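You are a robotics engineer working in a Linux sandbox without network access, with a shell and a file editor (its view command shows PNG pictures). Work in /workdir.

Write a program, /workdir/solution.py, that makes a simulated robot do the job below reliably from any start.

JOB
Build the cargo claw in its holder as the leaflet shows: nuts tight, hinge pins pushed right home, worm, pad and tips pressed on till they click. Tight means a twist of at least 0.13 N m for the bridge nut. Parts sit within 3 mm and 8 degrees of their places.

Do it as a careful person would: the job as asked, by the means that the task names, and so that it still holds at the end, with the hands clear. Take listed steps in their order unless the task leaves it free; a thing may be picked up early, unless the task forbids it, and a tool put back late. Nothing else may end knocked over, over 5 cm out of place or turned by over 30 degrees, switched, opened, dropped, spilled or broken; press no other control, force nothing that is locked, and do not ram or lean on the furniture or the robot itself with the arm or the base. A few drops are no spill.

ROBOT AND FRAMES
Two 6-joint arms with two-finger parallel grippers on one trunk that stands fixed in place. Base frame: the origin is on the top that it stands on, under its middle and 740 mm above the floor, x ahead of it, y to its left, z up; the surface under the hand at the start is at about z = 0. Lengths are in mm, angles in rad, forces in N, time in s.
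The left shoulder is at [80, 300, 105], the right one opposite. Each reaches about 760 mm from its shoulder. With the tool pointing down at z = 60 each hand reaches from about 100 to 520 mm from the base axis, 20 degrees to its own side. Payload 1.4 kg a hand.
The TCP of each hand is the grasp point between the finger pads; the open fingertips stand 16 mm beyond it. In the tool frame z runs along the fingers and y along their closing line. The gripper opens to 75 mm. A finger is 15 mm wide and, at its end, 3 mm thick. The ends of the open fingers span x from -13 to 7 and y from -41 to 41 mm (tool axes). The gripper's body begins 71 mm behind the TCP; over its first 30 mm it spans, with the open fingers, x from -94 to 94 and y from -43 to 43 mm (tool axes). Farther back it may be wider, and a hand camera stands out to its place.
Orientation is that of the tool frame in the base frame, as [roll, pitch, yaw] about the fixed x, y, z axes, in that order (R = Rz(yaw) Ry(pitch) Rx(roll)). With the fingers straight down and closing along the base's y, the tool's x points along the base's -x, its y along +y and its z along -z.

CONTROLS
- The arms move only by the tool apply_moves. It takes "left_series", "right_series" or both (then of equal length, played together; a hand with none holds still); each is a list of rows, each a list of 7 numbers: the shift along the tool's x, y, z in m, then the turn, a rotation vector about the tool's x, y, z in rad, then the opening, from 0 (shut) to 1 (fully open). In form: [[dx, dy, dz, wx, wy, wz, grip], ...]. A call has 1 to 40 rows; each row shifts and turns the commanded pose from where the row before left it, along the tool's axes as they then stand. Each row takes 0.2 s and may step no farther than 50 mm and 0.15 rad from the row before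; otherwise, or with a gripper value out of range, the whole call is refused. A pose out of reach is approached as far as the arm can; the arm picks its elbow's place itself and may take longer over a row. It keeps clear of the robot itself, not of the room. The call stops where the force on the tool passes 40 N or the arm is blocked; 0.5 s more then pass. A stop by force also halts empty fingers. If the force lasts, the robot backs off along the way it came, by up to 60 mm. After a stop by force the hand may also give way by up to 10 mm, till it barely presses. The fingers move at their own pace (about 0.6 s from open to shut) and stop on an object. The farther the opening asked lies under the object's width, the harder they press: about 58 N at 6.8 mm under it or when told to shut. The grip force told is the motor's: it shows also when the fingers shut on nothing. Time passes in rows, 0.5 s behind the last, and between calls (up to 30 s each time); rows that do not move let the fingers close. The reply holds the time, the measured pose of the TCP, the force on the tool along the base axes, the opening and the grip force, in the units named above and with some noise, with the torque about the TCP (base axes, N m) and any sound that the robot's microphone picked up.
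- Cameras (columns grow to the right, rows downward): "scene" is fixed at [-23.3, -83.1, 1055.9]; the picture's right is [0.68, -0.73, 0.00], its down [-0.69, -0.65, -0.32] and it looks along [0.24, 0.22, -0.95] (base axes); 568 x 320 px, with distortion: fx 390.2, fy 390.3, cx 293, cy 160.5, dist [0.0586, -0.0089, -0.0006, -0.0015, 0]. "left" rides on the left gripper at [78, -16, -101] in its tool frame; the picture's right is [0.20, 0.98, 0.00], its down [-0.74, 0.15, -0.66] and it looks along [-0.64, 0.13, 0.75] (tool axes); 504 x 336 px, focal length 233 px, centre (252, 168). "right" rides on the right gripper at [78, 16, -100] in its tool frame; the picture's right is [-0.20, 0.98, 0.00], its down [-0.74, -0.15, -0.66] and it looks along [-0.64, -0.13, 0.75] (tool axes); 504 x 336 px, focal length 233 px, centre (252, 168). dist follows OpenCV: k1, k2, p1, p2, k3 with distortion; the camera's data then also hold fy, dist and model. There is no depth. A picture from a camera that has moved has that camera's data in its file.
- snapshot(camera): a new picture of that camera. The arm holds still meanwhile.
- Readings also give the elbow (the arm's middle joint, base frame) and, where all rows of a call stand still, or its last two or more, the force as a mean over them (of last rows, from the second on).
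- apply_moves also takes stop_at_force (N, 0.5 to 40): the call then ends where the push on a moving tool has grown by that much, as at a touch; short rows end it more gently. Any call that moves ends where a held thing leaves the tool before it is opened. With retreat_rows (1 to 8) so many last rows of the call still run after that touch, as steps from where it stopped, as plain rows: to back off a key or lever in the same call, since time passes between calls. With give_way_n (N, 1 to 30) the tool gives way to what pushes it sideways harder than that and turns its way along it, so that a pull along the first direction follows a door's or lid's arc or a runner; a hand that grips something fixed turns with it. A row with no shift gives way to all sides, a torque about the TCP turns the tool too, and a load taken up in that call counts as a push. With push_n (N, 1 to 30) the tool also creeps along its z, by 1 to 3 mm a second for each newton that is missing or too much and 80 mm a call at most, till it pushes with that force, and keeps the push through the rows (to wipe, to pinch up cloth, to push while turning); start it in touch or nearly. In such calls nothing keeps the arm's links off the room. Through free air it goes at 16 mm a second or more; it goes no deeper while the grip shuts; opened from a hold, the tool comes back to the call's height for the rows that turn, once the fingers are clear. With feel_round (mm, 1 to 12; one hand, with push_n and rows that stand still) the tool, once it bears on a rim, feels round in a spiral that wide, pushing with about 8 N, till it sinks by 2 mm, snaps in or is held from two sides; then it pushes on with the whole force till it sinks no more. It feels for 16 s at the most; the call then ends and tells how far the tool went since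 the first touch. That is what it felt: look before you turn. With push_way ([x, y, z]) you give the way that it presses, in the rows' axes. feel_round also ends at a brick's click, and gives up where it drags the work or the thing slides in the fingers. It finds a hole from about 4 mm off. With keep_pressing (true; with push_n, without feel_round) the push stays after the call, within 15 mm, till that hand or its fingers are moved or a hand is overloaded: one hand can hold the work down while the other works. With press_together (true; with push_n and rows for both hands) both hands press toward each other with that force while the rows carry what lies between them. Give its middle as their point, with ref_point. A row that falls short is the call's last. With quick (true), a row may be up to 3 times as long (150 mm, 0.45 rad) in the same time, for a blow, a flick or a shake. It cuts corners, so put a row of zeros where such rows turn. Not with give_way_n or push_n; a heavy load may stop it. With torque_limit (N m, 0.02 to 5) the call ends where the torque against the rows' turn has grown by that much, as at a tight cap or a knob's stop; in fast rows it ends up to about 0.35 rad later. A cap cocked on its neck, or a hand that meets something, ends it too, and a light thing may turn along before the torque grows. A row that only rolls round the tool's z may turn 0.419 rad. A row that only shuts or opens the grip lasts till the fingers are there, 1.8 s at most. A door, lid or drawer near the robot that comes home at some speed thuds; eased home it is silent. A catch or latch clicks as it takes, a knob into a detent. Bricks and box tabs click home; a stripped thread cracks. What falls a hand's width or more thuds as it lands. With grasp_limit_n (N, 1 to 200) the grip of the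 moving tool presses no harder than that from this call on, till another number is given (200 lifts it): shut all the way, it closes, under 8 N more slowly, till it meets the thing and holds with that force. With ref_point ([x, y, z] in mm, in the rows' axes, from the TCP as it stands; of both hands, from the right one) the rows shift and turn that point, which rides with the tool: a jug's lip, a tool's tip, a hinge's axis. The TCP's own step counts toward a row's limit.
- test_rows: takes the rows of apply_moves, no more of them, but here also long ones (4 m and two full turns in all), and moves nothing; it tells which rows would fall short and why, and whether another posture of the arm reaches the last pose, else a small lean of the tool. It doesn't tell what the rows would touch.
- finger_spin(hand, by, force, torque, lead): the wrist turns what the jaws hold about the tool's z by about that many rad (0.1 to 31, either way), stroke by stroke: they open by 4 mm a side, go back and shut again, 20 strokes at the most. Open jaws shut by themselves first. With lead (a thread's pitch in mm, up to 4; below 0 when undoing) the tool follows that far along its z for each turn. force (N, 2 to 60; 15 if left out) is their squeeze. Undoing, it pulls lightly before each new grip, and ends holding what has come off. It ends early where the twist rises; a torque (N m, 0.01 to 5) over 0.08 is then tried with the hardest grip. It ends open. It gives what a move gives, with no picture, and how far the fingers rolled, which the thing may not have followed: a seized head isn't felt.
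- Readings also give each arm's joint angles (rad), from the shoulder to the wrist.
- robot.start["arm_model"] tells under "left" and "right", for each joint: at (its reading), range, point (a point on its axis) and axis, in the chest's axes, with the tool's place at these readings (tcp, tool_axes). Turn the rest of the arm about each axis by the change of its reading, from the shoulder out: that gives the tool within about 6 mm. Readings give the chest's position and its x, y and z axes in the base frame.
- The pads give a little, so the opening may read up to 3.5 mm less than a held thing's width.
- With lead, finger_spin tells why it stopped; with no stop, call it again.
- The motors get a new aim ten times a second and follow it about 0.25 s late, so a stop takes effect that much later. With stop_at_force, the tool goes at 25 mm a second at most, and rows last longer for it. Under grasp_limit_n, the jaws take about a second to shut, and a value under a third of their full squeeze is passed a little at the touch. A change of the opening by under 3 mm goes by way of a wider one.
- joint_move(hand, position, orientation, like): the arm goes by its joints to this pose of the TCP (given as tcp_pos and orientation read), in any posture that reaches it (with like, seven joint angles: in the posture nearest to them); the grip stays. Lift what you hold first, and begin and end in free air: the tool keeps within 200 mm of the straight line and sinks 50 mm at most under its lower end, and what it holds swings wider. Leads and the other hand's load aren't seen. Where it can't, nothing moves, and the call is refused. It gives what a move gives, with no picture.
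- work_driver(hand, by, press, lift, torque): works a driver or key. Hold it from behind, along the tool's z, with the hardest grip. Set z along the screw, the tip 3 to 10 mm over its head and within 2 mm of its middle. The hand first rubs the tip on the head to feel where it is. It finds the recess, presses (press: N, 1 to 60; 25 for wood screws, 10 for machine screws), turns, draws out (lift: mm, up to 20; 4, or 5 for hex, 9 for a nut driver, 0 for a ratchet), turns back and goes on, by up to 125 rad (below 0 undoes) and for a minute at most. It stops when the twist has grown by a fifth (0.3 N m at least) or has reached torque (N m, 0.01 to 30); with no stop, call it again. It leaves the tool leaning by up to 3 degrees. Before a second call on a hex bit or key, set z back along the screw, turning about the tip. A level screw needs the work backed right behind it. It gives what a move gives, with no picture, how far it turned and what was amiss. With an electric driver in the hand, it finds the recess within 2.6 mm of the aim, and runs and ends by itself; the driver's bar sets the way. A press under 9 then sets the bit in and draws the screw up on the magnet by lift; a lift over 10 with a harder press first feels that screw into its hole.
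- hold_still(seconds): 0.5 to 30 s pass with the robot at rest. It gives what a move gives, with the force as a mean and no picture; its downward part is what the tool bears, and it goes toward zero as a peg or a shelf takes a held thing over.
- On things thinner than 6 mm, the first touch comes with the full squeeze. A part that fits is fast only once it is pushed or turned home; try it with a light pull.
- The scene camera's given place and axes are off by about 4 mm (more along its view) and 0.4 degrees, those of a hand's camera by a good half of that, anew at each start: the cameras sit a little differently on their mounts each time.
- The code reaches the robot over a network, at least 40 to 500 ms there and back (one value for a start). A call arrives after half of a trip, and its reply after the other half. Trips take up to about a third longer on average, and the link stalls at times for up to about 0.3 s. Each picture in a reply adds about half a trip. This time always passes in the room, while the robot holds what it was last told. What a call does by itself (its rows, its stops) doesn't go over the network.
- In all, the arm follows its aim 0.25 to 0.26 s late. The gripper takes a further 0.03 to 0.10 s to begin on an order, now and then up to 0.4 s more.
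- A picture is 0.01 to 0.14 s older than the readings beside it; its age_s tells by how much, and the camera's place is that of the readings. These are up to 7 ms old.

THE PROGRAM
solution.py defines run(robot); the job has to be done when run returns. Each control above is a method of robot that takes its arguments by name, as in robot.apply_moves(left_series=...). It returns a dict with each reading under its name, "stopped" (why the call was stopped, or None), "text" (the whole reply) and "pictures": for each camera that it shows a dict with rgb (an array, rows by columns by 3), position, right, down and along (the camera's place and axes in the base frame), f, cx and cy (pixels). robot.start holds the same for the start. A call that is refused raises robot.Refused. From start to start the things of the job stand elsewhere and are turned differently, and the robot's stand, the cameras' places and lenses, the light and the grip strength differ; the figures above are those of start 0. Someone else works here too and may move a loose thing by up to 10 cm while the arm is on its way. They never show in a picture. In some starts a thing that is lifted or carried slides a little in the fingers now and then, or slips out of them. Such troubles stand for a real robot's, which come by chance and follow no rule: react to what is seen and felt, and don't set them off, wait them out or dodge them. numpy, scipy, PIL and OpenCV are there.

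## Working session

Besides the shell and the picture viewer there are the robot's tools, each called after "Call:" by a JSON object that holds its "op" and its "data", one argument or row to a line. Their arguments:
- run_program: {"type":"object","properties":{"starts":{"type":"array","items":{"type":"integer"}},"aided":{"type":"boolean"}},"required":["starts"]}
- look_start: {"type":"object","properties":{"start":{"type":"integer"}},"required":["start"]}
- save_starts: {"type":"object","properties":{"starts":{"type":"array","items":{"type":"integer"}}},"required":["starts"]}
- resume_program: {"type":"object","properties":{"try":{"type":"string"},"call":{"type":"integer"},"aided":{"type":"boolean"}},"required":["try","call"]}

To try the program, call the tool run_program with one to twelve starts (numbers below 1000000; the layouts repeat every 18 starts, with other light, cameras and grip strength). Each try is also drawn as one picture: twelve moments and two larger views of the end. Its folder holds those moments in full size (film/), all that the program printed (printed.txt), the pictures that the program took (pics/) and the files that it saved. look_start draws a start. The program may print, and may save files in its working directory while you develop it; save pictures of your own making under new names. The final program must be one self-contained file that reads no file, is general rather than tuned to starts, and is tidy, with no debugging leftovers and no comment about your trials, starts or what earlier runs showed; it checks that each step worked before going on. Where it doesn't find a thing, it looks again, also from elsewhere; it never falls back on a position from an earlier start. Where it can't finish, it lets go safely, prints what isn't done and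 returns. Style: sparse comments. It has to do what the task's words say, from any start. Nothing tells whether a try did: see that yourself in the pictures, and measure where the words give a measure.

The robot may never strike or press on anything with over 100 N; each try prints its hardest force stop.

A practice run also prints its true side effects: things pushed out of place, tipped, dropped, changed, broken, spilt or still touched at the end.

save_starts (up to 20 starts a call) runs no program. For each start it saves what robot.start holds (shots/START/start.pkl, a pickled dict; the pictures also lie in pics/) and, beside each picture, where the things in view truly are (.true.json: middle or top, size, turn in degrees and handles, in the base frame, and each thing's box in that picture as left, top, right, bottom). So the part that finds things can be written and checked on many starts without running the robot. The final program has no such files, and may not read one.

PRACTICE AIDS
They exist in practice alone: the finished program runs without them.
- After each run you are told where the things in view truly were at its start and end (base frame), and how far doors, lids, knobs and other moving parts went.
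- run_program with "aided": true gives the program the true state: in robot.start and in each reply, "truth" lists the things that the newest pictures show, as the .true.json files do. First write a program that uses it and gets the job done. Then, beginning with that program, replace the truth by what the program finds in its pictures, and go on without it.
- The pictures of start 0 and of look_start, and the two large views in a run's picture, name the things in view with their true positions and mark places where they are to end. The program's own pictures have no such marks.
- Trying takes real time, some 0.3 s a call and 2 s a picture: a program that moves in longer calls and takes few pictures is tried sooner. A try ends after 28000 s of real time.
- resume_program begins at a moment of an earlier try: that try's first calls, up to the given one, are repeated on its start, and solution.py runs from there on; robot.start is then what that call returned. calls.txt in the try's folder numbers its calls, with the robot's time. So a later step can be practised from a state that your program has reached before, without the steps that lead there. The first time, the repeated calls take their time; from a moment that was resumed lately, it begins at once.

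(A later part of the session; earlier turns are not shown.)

View /workdir/v/a.png

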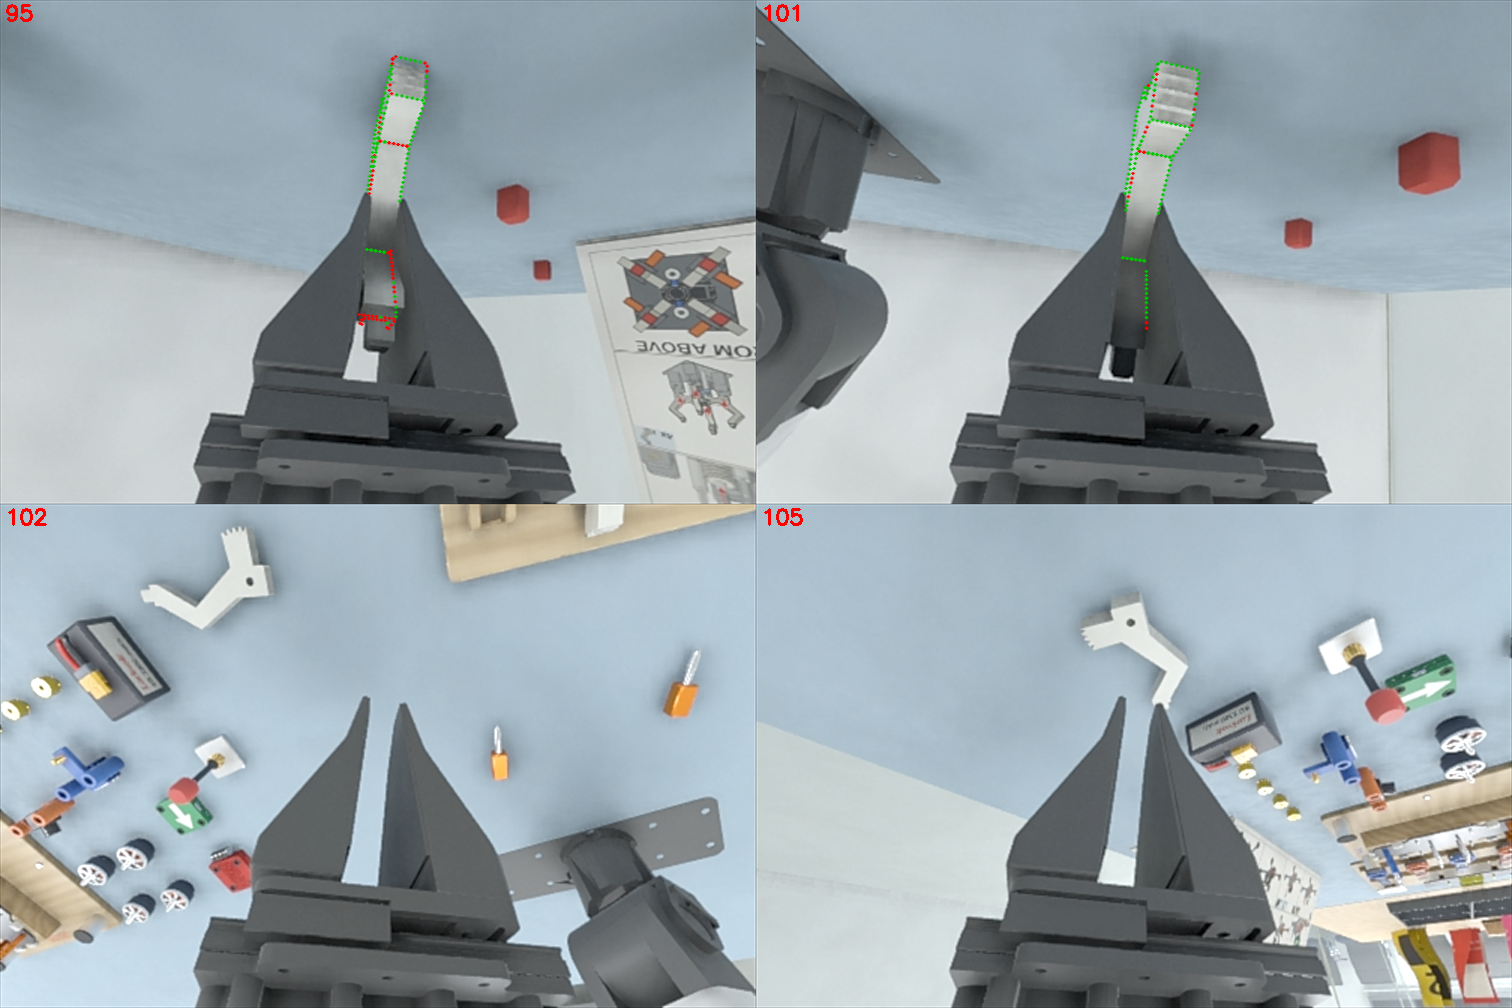

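View /workdir/v/b.png

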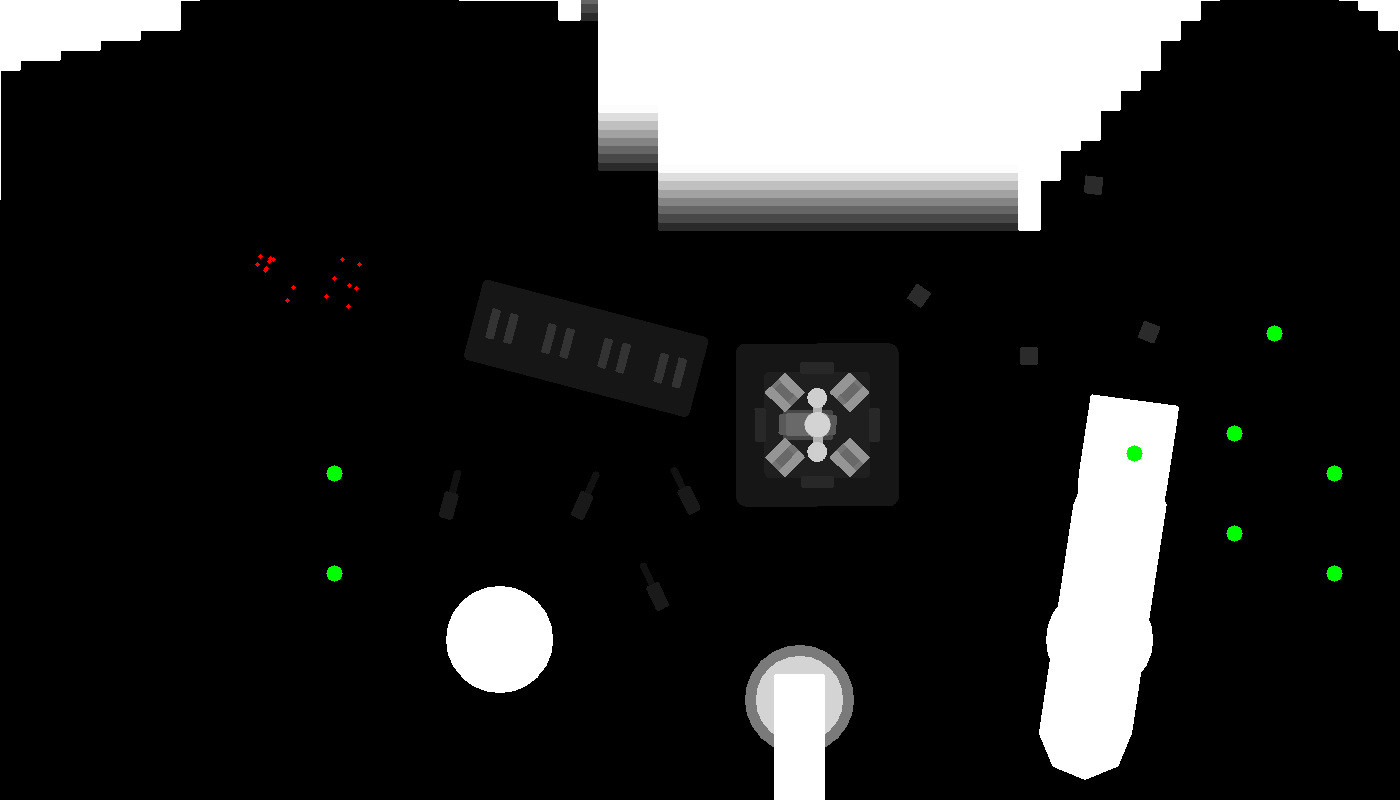

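```bash
cd /workdir; wc -l src/*.py; cat src/a_math.py src/d_arm.py
```

```text
   115 src/a_math.py
   171 src/b_solid.py
   197 src/c_fit.py
   422 src/d_arm.py
   180 src/e_parts.py
   277 src/f_world.py
   123 src/f_zfallen.py
    95 src/g_space.py
   239 src/h_bench.py
   198 src/i_plan.py
   384 src/j_hand.py
   291 src/k_job.py
  2692 total
import contextlib
import itertools
import re
from collections import defaultdict, namedtuple
from functools import cached_property

import cv2
import numpy as np
from numpy.linalg import inv, norm
from scipy.ndimage import distance_transform_edt
from scipy.sparse.csgraph import dijkstra
from scipy.spatial import ConvexHull
from scipy.spatial.transform import Rotation

cv2.setNumThreads(1)
rad = np.radians
UP = np.array([0.0, 0.0, 1.0])


# ---------------------------------------------------------------- frames

def skew(v):
    return np.array([[0, -v[2], v[1]], [v[2], 0, -v[0]], [-v[1], v[0], 0]], float)


def rot(v):
    t = norm(v)
    if t < 1e-12:
        return np.eye(3)
    K = skew(np.asarray(v) / t)
    return np.eye(3) + np.sin(t) * K + (1 - np.cos(t)) * K @ K


def rotvec(R):
    w = np.array([R[2, 1] - R[1, 2], R[0, 2] - R[2, 0], R[1, 0] - R[0, 1]]) / 2
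    s, c = norm(w), (R[0, 0] + R[1, 1] + R[2, 2] - 1) / 2
    if c < -0.95:
        return Rotation.from_matrix(R).as_rotvec()
    return w if s < 1e-9 else w * np.arctan2(s, c) / s


def frame(R, p=(0, 0, 0)):
    T = np.zeros(np.broadcast_shapes(np.shape(R)[:-2], np.shape(p)[:-1]) + (4, 4))
    T[..., :3, :3], T[..., :3, 3], T[..., 3, 3] = R, p, 1
    return T


def shift(x=0, y=0, z=0):
    return frame(np.eye(3), (x, y, z))


def spin(axis, a):
    """Rotations about a coordinate axis, for one angle or many."""
    R, i, j = np.zeros(np.shape(a) + (3, 3)), (axis + 1) % 3, (axis + 2) % 3
    R[..., axis, axis] = 1
    R[..., i, i] = R[..., j, j] = np.cos(a)
    R[..., j, i], R[..., i, j] = np.sin(a), -np.sin(a)
    return R


def turn_x(deg):
    return frame(spin(0, rad(deg)))


def turn_y(deg):
    return frame(spin(1, rad(deg)))


def turn_z(deg):
    return frame(spin(2, rad(deg)))


def moved(T, d):
    return frame(T[..., :3, :3], T[..., :3, 3] + d)


def apply(T, X):
    X = np.asarray(X, float)
    return X @ np.swapaxes(T[..., :3, :3], -1, -2) + (T[..., :3, 3] if X.ndim == 1 else T[..., None, :3, 3])


def twist(x):
    return frame(rot(x[3:]), x[:3])


def untwist(T):
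    return np.concatenate([T[:3, 3], rotvec(T[:3, :3])])


def adjoint(T):
    A = np.zeros((6, 6))
    A[:3, :3] = A[3:, 3:] = T[:3, :3]
    A[:3, 3:] = skew(T[:3, 3]) @ T[:3, :3]
    return A


def spread(mm, deg):
    """Covariance of a pose from its spreads along and about its own axes."""
    return np.diag(np.r_[np.ones(3) * mm, rad(np.ones(3) * deg)] ** 2)


def yaw_of(T):
    return np.degrees(np.arctan2(T[1, 0], T[0, 0]))


def wrap(deg, period=360):
    return (deg + period / 2) % period - period / 2


def unit(v):
    return np.asarray(v, float) / max(norm(v), 1e-12)


def angle(a, b):
    return np.degrees(np.arccos(np.clip(unit(a) @ unit(b), -1, 1)))
# ---------------------------------------------------------------- the arms

class Setback(Exception):
    """A step went wrong in a way that a fresh look and another try may mend."""


class Belief:
    """Mean and covariance of all the small unknowns: the arms' errors and the poses of things."""

    def __init__(self):
        self.x, self.P = np.zeros(0), np.zeros((0, 0))

    def add(self, mean, sd):
        first = len(self.x)
        self.x = np.r_[self.x, np.ones(6) * mean]
        self.P = np.pad(self.P, (0, 6))
        self.P[first:, first:] = np.diag((np.ones(6) * sd) ** 2)
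        return slice(first, first + 6)

    def reset(self, block, cov):
        self.x[block] = self.P[block] = self.P[:, block] = 0
        self.P[block, block] = cov

    def fade(self, block, keep, sd):
        self.x[block] *= keep
        self.P[block] *= keep
        self.P[:, block] *= keep
        self.P[block, block] += np.diag(sd ** 2) * (1 - keep ** 2)

    def loosen(self, block, cov):
        self.P[block, block] += cov

    def tie(self, block, H):
        """Adds H @ x to a block."""
        F = np.eye(len(self.x))
        F[block] += H
        self.x, self.P = F @ self.x, F @ self.P @ F.T

    def learn(self, h, change, sd):
        """Takes in one reading, which puts h @ x higher by change."""
        gain = self.P @ h / (h @ self.P @ h + sd ** 2)
        self.x += gain * change
        self.P -= np.outer(gain, h @ self.P)

    def absorb(self, H, before, change, after):
        """Takes in that H @ x has moved by change and its covariance has shrunk from before to after."""
        K = np.linalg.solve(before, H @ self.P).T
        self.x += K @ change
        self.P -= K @ (before - after) @ K.T
        self.P = (self.P + self.P.T) / 2


class Linkage:
    """An arm's kinematics. Its angles are heading, shoulder, elbow, wrist pitch, wrist tilt and roll."""

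    def __init__(self, model, chest):
        real = [i for i, (low, high) in enumerate(model["range"]) if high > low]
        at, span, P, A = (np.array(model[k], float)[real] for k in ("at", "range", "point", "axis"))
        P += chest
        tool = frame(Rotation.from_matrix(np.array(model["tool_axes"]).T).as_matrix(), np.add(model["tcp"], chest))
        wrist = P[5] + unit(A[5]) * ((P[4] - P[5]) @ unit(A[5]))
        ahead = np.cross(A[1], UP)
        self.base = P[0] * [1, 1, 0]
        plane = (np.array([P[1], P[2], P[3], wrist]) - self.base) @ np.array([ahead, UP]).T
        self.shoulder, self.lengths = plane[0], norm(np.diff(plane, axis=0), axis=1)
        self.wrist = apply(inv(tool), wrist)
        now = self.solve(tool)
        signs = np.sign((self.chain(now)[2] * A).sum(1))
        self.limits = np.sort(now[:, None] + signs[:, None] * (span - at[:, None]))
        self.limits[2, 0] = 0.12

    def points(self, q):
        """Shoulder, elbow, wrist pitch joint and wrist, for one set of angles or many."""
        pitch = np.cumsum(q[..., 1:4], axis=-1)
        steps = np.stack([np.sin(pitch), np.cos(pitch)], -1) * self.lengths[:, None]
        r, z = np.moveaxis(self.shoulder + np.cumsum(np.insert(steps, 0, 0, axis=-2), axis=-2), -1, 0)
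        return self.base + np.stack([r * np.cos(q[..., :1]), r * np.sin(q[..., :1]), z], -1)

    def pose(self, q):
        R = spin(2, q[..., 0]) @ spin(1, q[..., 1:4].sum(-1)) @ spin(0, q[..., 4]) @ spin(2, q[..., 5])
        return frame(R, self.points(q)[..., 3, :] - R @ self.wrist)

    def chain(self, q):
        """The tool's pose, and a point and the axis of each joint."""
        T, P, M = self.pose(q), self.points(q), spin(2, q[0]) @ spin(1, q[1:4].sum())
        return T, np.vstack([self.base, P, P[3]]), np.array([UP, M[:, 1], M[:, 1], M[:, 1], M[:, 0], T[:3, 2]])

    def solve(self, T):
        """Angles for one or many tool poses; nan where the arm is too short."""
        R = T[..., :3, :3]
        W = T[..., :3, 3] + R @ self.wrist - self.base
        heading = np.arctan2(W[..., 1], W[..., 0])
        c, s = np.cos(heading)[..., None], np.sin(heading)[..., None]
        ahead, side = c * R[..., 0, :] + s * R[..., 1, :], c * R[..., 1, :] - s * R[..., 0, :]
        pitch = np.arctan2(ahead[..., 2], R[..., 2, 2]) % (2 * np.pi)
        r = np.hypot(W[..., 0], W[..., 1]) - self.shoulder[0] - self.lengths[2] * np.sin(pitch)
        z = W[..., 2] - self.shoulder[1] - self.lengths[2] * np.cos(pitch)
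        a, b = self.lengths[:2]
        bend = (r * r + z * z - a * a - b * b) / (2 * a * b)
        elbow = np.arccos(np.where(abs(bend) < 1, bend, np.nan))
        shoulder = np.arctan2(r, z) - np.arctan2(b * np.sin(elbow), a + b * np.cos(elbow))
        return np.stack([heading, shoulder, elbow, pitch - shoulder - elbow, -np.arcsin(np.clip(side[..., 2], -1, 1)),
                         np.arctan2(side[..., 0], side[..., 1])], -1)

    def room(self, q):
        """How far the angles keep from the joints' ends."""
        return np.nan_to_num(np.minimum(q - self.limits[:, 0], self.limits[:, 1] - q).min(-1), nan=-1)

    @staticmethod
    def load(q):
        """Rough torques of the arm's own weight, in N m."""
        upper, fore, hand = np.moveaxis(np.sin(np.cumsum(q[..., 1:4], axis=-1)), -1, 0)
        wrist = hand * (1.0 + 0.5 * np.cos(q[..., 4]))
        tilt = 0.5 * np.sin(q[..., 4]) * np.cos(q[..., 1:4].sum(-1))
        return np.stack([0 * tilt, 8.6 * upper + 5.2 * fore + wrist, 5.2 * fore + wrist, wrist, tilt, 0 * tilt], -1)


def camera_pose(data):
    axes = np.array([data["right"], data["down"], data["along"]]).T
    return frame(Rotation.from_matrix(axes).as_matrix(), data["position"])


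def leeway(way, across, along, tilt, roll):
    """Weights that make one unit of each of these errors of a pose, given in mm and degrees."""
    weight, A = np.zeros((6, 6)), np.outer(way, way)
    weight[:3, :3], weight[3:, 3:] = (np.eye(3) - A) / across + A / along, np.degrees((np.eye(3) - A) / tilt + A / roll)
    return weight


class Arm:
    """One arm: where it truly is, and how to move it in spite of its soft, sticky joints."""

    DRIFT = np.array([1.5, 1.5, 2, 3, 3, 3]) / 1000
    FLEX = np.array([1, 1.35, 2, 6, 14, 10]) / 1000
    FRICTION = np.array([[5.5, 4.5, 18, 13, 11, 10], [4.7, 8.5, 10, 13, 10, 9]]) / 1000
    FRICTION_PER_LOAD = np.array([[0, 2.3, 0, 0, 0, 0], [0, 1.2, 0, 0, 0, 0]]) / 1000
    SCATTER = np.array([1.5, 2.4, 2.6, 1.9, 1.6, 2]) / 1000
    JITTER = 0.0007
    HOME = shift(338, 0, 115) @ turn_y(180)
    STIFFNESS = np.array([80, 80, 80, 10, 10, 10])
    WIDEST = 75.0

    def __init__(self, robot, name, belief):
        self.robot, self.name, self.belief = robot, name, belief
        self.link = Linkage(robot.start["arm_model"][name], np.array(robot.start["chest position"], float))
        self.offset = belief.add(np.array([0, 0, 10, 14, 0, 0]) / 1000, np.array([25, 12, 15, 30, 32, 30]) / 1000)
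        self.play = belief.add(np.array([-3, -1, -0.5, -1.5, -2, -3]) / 1000, np.array([1, 0.7, 0.7, 1.5, 1.5, 2]) / 1000)
        self.sag = belief.add(np.array([0, 0.3, 0, 6, 14, 0]) / 1000, np.array([0, 0.7, 0.9, 2, 4, 0]) / 1000)
        self.drift, self.flex, self.strain = belief.add(0, self.DRIFT), belief.add(0, self.FLEX / 2), np.zeros(6)
        self.jitter = belief.add(0, self.JITTER)
        self.stand = belief.add(0, np.array([1, 1, 1.5, 0.004, 0.005, 0.001]))
        self.mount = belief.add(0, np.array([1.8, 1.8, 3, 0.005, 0.005, 0.005]))
        self.way, self.q, self.held = np.zeros(6), self.link.solve(moved(self.HOME, self.link.base)), None
        # The readings are zeroed at the home pose: there the joints' errors leave the TCP in place.
        T, G = self.place()
        G[:, self.stand] = G[:, self.drift] = G[:, self.jitter] = 0
        belief.tie(self.stand, np.vstack([skew(T[:3, 3]) @ G[3:] - G[:3], 0 * G[3:]]))
        self.q, self.trim = None, np.zeros((2, 6))
        self.read(robot.start)
        self.aim, self.opening, self.clicked, self.refuge = self.q.copy(), self.width, False, None
        self.lens, self.camera_sums = None, 0.01 * np.eye(6, 8)

    def read(self, reply):
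        get = lambda key: np.array(reply[f"{self.name}_{key}"], float)
        self.note(frame(Rotation.from_euler("xyz", get("orientation")).as_matrix(), get("tcp_pos")))
        self.width, self.force, self.moment = float(get("grip_width")), get("contact_force"), get("moment")
        self.squeeze, self.clock = float(get("finger_force")), reply["clock"]
        strain = self.jacobian(self.tool()[:3, 3]).T @ np.r_[self.force / 1000, self.moment] * np.clip(norm(self.force) / 1.5 - 1.6, 0, 1)
        self.belief.fade(self.flex, np.exp(-norm(strain - self.strain)), self.FLEX / 2)
        self.strain = strain

    def note(self, T):
        q = self.link.solve(T)
        if self.q is not None:
            self.way = np.clip(self.way + (q - self.q) * (abs(q - self.q) > 0.002) / 0.004, -1, 1)
            self.belief.fade(self.drift, np.exp(-norm(q - self.q) / 0.5), self.DRIFT)
            self.belief.fade(self.jitter, np.exp(-norm(q - self.q) / 0.001), np.full(6, self.JITTER))
        self.q = q

    def bend(self, q):
        """How far the links stand from the readings q when the tool touches nothing."""
        x = self.belief.x
        return x[self.offset] + x[self.drift] + x[self.jitter] + x[self.play] * self.way + x[self.sag] * self.link.load(q)

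    def true_angles(self):
        return self.q + self.bend(self.q) + (self.FLEX + self.belief.x[self.flex]) * self.strain

    def footing(self):
        return shift(*self.link.base) @ twist(self.belief.x[self.stand]) @ shift(*-self.link.base)

    def tool(self, q=None):
        return self.footing() @ self.link.pose(self.true_angles() if q is None else q + self.bend(q))

    def joints_for(self, T):
        """The readings at which the tool truly has the pose, or the poses, T."""
        q = self.link.solve(inv(self.footing()) @ T)
        return q - self.bend(q)

    def lens_pose(self):
        return self.lens @ twist(self.belief.x[self.mount])

    def place(self):
        """The tool's pose, and its world twist per change of the belief."""
        T, P, A = self.link.chain(self.true_angles())
        J, G = np.vstack([np.cross(P, A).T, A.T]), np.zeros((6, len(self.belief.x)))
        G[:, self.offset] = G[:, self.drift] = G[:, self.jitter] = J
        G[:, self.play], G[:, self.sag] = J * self.way, J * self.link.load(self.q)
        G[:, self.flex] = J * self.strain
        G[:, self.stand] = adjoint(shift(*self.link.base))
        return self.footing() @ T, G

    def camera(self):
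        T, G = self.place()
        C = T @ self.lens_pose()
        G[:, self.mount] = adjoint(C)
        return C, G

    def jacobian(self, point):
        """Shift of a point that rides with the tool, and turn of the tool, per turn of each joint."""
        _, P, A = self.link.chain(self.true_angles())
        return np.vstack([np.cross(A, apply(inv(self.footing()), point) - P).T, A.T])

    def hear(self, reply):
        for sound in re.findall("snap|click|pop", " ".join(re.findall("heard:.*", reply.get("text", "")))):
            self.clicked = sound != "pop"
        if notes(reply.get("text", "")): log("    NOTE", self.name, notes(reply["text"]))  #dev
        return reply

    def snapshot(self):
        data = self.hear(self.robot.snapshot(camera=self.name))["pictures"][self.name]
        T = self.link.pose(self.q)
        if self.lens is None:
            self.lens = inv(T) @ camera_pose(data)
        # The camera's given pose has steady errors in tool and base axes; the rest is creep since the last reading.
        off = untwist(inv(T) @ camera_pose(data) @ inv(self.lens)).reshape(2, 3).T
        A = np.c_[np.eye(3), T[:3, :3].T]
        gain = A @ inv(self.camera_sums[:, :6])
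        creep = (off - gain @ self.camera_sums[:, 6:]).T
        if (norm(creep, axis=1) > np.sqrt(1 + np.trace(gain @ A.T)) * np.array([0.9, 0.004])).any():
            log("    crept", creep.ravel() * [1, 1, 1, 1000, 1000, 1000])  #dev
            self.note(T @ twist(creep.ravel()))
        else:
            self.camera_sums += A.T @ np.c_[A, off]
        return Picture(data)

    def play_rows(self, rows, **options):
        reply = self.hear(self.robot.apply_moves(**{self.name + "_series": rows}, **options))
        self.read(reply)
        return not reply["stopped"] and "out of reach" not in reply["text"]

    def sync(self, q):
        """Sets the commanded pose outright; rows only step from it, and a stop of either arm changes it."""
        self.aim, T = self.within_limits(q), self.link.pose(self.within_limits(q))
        try:
            self.read(self.hear(self.robot.joint_move(hand=self.name, position=T[:3, 3].tolist(),
                                                      orientation=Rotation.from_matrix(T[:3, :3]).as_euler("xyz").tolist())))
        except self.robot.Refused:
            log("    SYNC refused")  #dev
            pass

    def rows(self, aims, opening):
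        poses = self.link.pose(np.array([self.aim, *aims]))
        steps = [untwist(inv(a) @ b) for a, b in zip(poses, poses[1:])]
        return [[*(s[:3] / 1000).tolist(), *s[3:].tolist(), float(np.clip(opening / self.WIDEST, 0, 1))] for s in steps]

    def spaced(self, aims):
        """The aims, with more between them where a row would be too long."""
        out = []
        for a, b in zip([self.aim, *aims], aims):
            step = untwist(inv(self.link.pose(a)) @ self.link.pose(b))
            n = int(max(norm(step[:3]) / 44, norm(step[3:]) / 0.147)) + 1
            out += [a + (b - a) * k / n for k in range(1, n + 1)]
        return out

    def send(self, aims, opening=None, **options):
        """Plays commanded angles as rows. Tells whether all of them ran."""
        self.opening = self.opening if opening is None else opening
        aims = self.spaced(aims)
        for first in range(0, len(aims), 40):
            part = aims[first:first + 40]
            if not self.play_rows(self.rows(part, self.opening), **options):
                self.sync(self.q)
                return False
            self.aim = part[-1]
        return True

    def admits(self, T):
        """Whether the robot's own guard lets the tool come down to T, with some room for the aim's lead."""
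        q = self.within_limits(self.joints_for(moved(T, 8 * unit((self.link.base - T[:3, 3]) * [1, 1, 0]))))
        above = np.r_[q[0], -0.2, 1.1, 1.6, q[4:]]
        rows = self.rows([*np.linspace(self.aim, above, 7)[1:], *np.linspace(above, q, 7)[1:]], self.opening)
        short = re.search(r"fall short: row ([\d, ]+)", self.robot.test_rows(**{self.name + "_series": rows})["text"])
        return not short or str(len(rows)) not in re.findall(r"\d+", short[1])

    def lead(self, change, q):
        """How far the aim must run ahead, against friction, for the joints to move by change at the angles q."""
        back, forth = (self.FRICTION[k] + self.trim[k] + self.FRICTION_PER_LOAD[k] * self.link.load(q) for k in (0, 1))
        return np.where(change > 0, forth, back) * np.tanh(change / 0.002)

    def within_limits(self, q):
        return np.clip(q, self.link.limits[:, 0] + 0.004, self.link.limits[:, 1] - 0.004)

    def resample(self, path, speed):
        """Angles along a path from here, one a row, at about speed mm/s and easing out."""
        dense = [self.q]
        for q in path:
            n = int(abs(q - dense[-1]).max() / 0.04) + 1
            dense += list(dense[-1] + (q - dense[-1]) * np.arange(1, n + 1)[:, None] / n)
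        poses = self.link.pose(np.array(dense))
        steps = [untwist(inv(a) @ b) for a, b in zip(poses, poses[1:])]
        time = np.cumsum([0] + [max(norm(s[:3]) / speed, norm(s[3:]) / min(0.62, speed / 150)) + 1e-6 for s in steps])
        n = int(time[-1] / 0.2 + 0.8) + 1
        pace = np.minimum(np.minimum(np.arange(1, n + 1), np.arange(n, 0, -1)) / 1.7, 1)
        at = np.cumsum(pace) / pace.sum() * time[-1]
        return np.array([np.interp(at, time, joint) for joint in np.transpose(dense)]).T

    def follow(self, path, speed=190, opening=None, rest=1):
        """Moves through a list of angles, as they will be read."""
        path = self.resample(path, speed)
        aims = list(self.within_limits(path + self.lead(np.diff(np.vstack([self.q, path]), axis=0), path)))
        return self.send(aims + aims[-1:] * rest, opening)

    def line(self, goal, start=None):
        """Angles along a straight line to a true tool pose."""
        start = self.tool() if start is None else start
        step = untwist(inv(start) @ goal)
        n = int(norm(step[:3]) / 15 + norm(step[3:]) / 0.1) + 1
        return self.joints_for(np.array([start @ twist(step * k / n) for k in range(1, n + 1)]))

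    def wait(self, rows=1, opening=None):
        return self.send([self.aim] * rows, opening)

    def shut(self, newtons=200):
        self.opening = 0
        self.play_rows(self.rows([self.aim] * 2, 0), grasp_limit_n=newtons)

    def strain_for(self, q, force, point, torque=0):
        """How far the aim must lie past the angles q for a point that rides with the tool to bear on something."""
        T, P, A = self.link.chain(q)
        return (np.cross(A, apply(T, point) - P) @ force / 1000 + A @ UP * torque) * (1 / self.STIFFNESS + self.FLEX)

    def push(self, force, point, rows=3):
        """Presses with a force at a point that rides with the tool and bears on something."""
        q = self.joints_for(self.tool())
        change = self.strain_for(q, force, point)
        aim = self.within_limits(q + change + self.lead(change / 10, q))
        return self.send([self.aim + (aim - self.aim) * k / rows for k in range(1, rows + 1)] + [aim])

    def rock(self, force, sides, point):
        """Presses at a point that is held from all sides, while a sideways force goes round twice."""
        q, turn = self.joints_for(self.tool()), np.linspace(0, 4 * np.pi, 17)
        swell = np.minimum(np.minimum(turn, turn[::-1]) / 1.5, 1)
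        strains = [self.strain_for(q, force + side, point) for side in (swell * [np.cos(turn), np.sin(turn)]).T @ sides]
        aims = self.within_limits(q + strains + self.lead(np.diff(strains, axis=0, prepend=0), q))
        return self.send([(self.aim + aims[0]) / 2, *aims, aims[-1]])

    def sweep(self, poses, force, point, **options):
        """Goes through true tool poses, one a row, while pressing with a force."""
        Q = self.joints_for(poses)
        aims = Q + self.lead(np.diff(np.vstack([self.q, Q]), axis=0), Q) + [self.strain_for(q, force, point) for q in Q]
        return self.send([*self.within_limits(aims), self.within_limits(aims[-1])], **options)

    def relax(self):
        """Takes the load off the tool."""
        q = self.joints_for(self.tool())
        aim = self.within_limits(q + 0.5 * self.lead(q - self.q, q))
        return self.send([(self.aim + aim) / 2, aim])

    def error(self, goal, point):
        """The shift of a point that rides with the tool, and the turn, that lead to a tool pose."""
        T = self.tool()
        return np.r_[apply(goal, point) - apply(T, point), rotvec(goal[:3, :3] @ T[:3, :3].T)]

    def choose(self, goal, point, weight):
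        """The turns toward a tool pose of those joints that will get there most exactly."""
        error, J = weight @ self.error(goal, point), weight @ self.jacobian(apply(self.tool(), point))
        scatter, best = (J * J).sum(0) * self.SCATTER ** 2, (np.inf, None)
        for chosen in itertools.product((0, 1), repeat=6):
            part = J * chosen
            change = np.linalg.solve(part.T @ part + 25 * np.eye(6), part.T @ error)
            cost = norm(error - J @ change) ** 2 + 0.8 * scatter @ chosen
            if any(chosen) and cost < best[0] and self.link.room(self.q + change) > 0.005:
                best = cost, change
        if best[1] is None:
            raise Setback("the arm cannot get there")
        return best[1]

    def creep(self, change, preload=0):
        """Turns some joints slowly. The others are held, against as much of a preload as their friction bears."""
        start = self.joints_for(self.tool())
        held = np.clip(preload, 0.6 * self.lead(-np.ones(6), start), 0.6 * self.lead(np.ones(6), start))
        lead, n = np.where(change == 0, held, self.lead(np.sign(change), start)), 2 + int(abs(change).max() / 0.02)
        aims = [start + 0.7 * lead] + [start + lead + change * min(k / n, 1) for k in range(1, n + 2)]
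        if not self.send(list(self.within_limits(np.array(aims)))):
            raise Setback("the arm cannot get there")
        return self.q - start

    def nudge(self, goal, point, weight):
        """One correction toward a tool pose; what it falls short by tells of the joints' friction."""
        change, free = self.choose(goal, point, weight), norm(self.force) < 3
        went = self.creep(change)
        if free and norm(self.force) < 3:
            self.trim[(change > 0) * 1, range(6)] += 0.4 * np.clip((change - went) * np.sign(change), -0.005, 0.005)
            self.trim = np.clip(0.98 * self.trim, -0.003, 0.006)
        log("      nudge", (change * 1000).round(1), (went * 1000).round(1))  #dev
        if free and norm(self.force) < 3 and abs(change - went)[:3].max() > 0.013:
            log("    DESYNC")  #dev
            self.sync(self.q)

    def settle(self, goal, point, weight, tries=3):
        for _ in range(tries):
            if norm(weight @ self.error(goal, point)) > 1:
                self.nudge(goal, point, weight)

    def advance(self, way, point, mm):
        """Moves a point that rides with the tool a short way, by few joints. Returns how far it went."""
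        T = self.tool()
        change = self.choose(moved(T, 3 * way), point, leeway(way, 0.5, 0.5, 1.5, 1.5))
        change *= mm / max(way @ self.jacobian(apply(T, point))[:3] @ change, 1.5)
        went = self.creep(change, self.strain_for(self.q, 3 * way, point))
        log("      advance", (change * 1000).round(1), (went * 1000).round(1))  #dev
        return way @ (apply(self.tool(), point) - apply(T, point))
```

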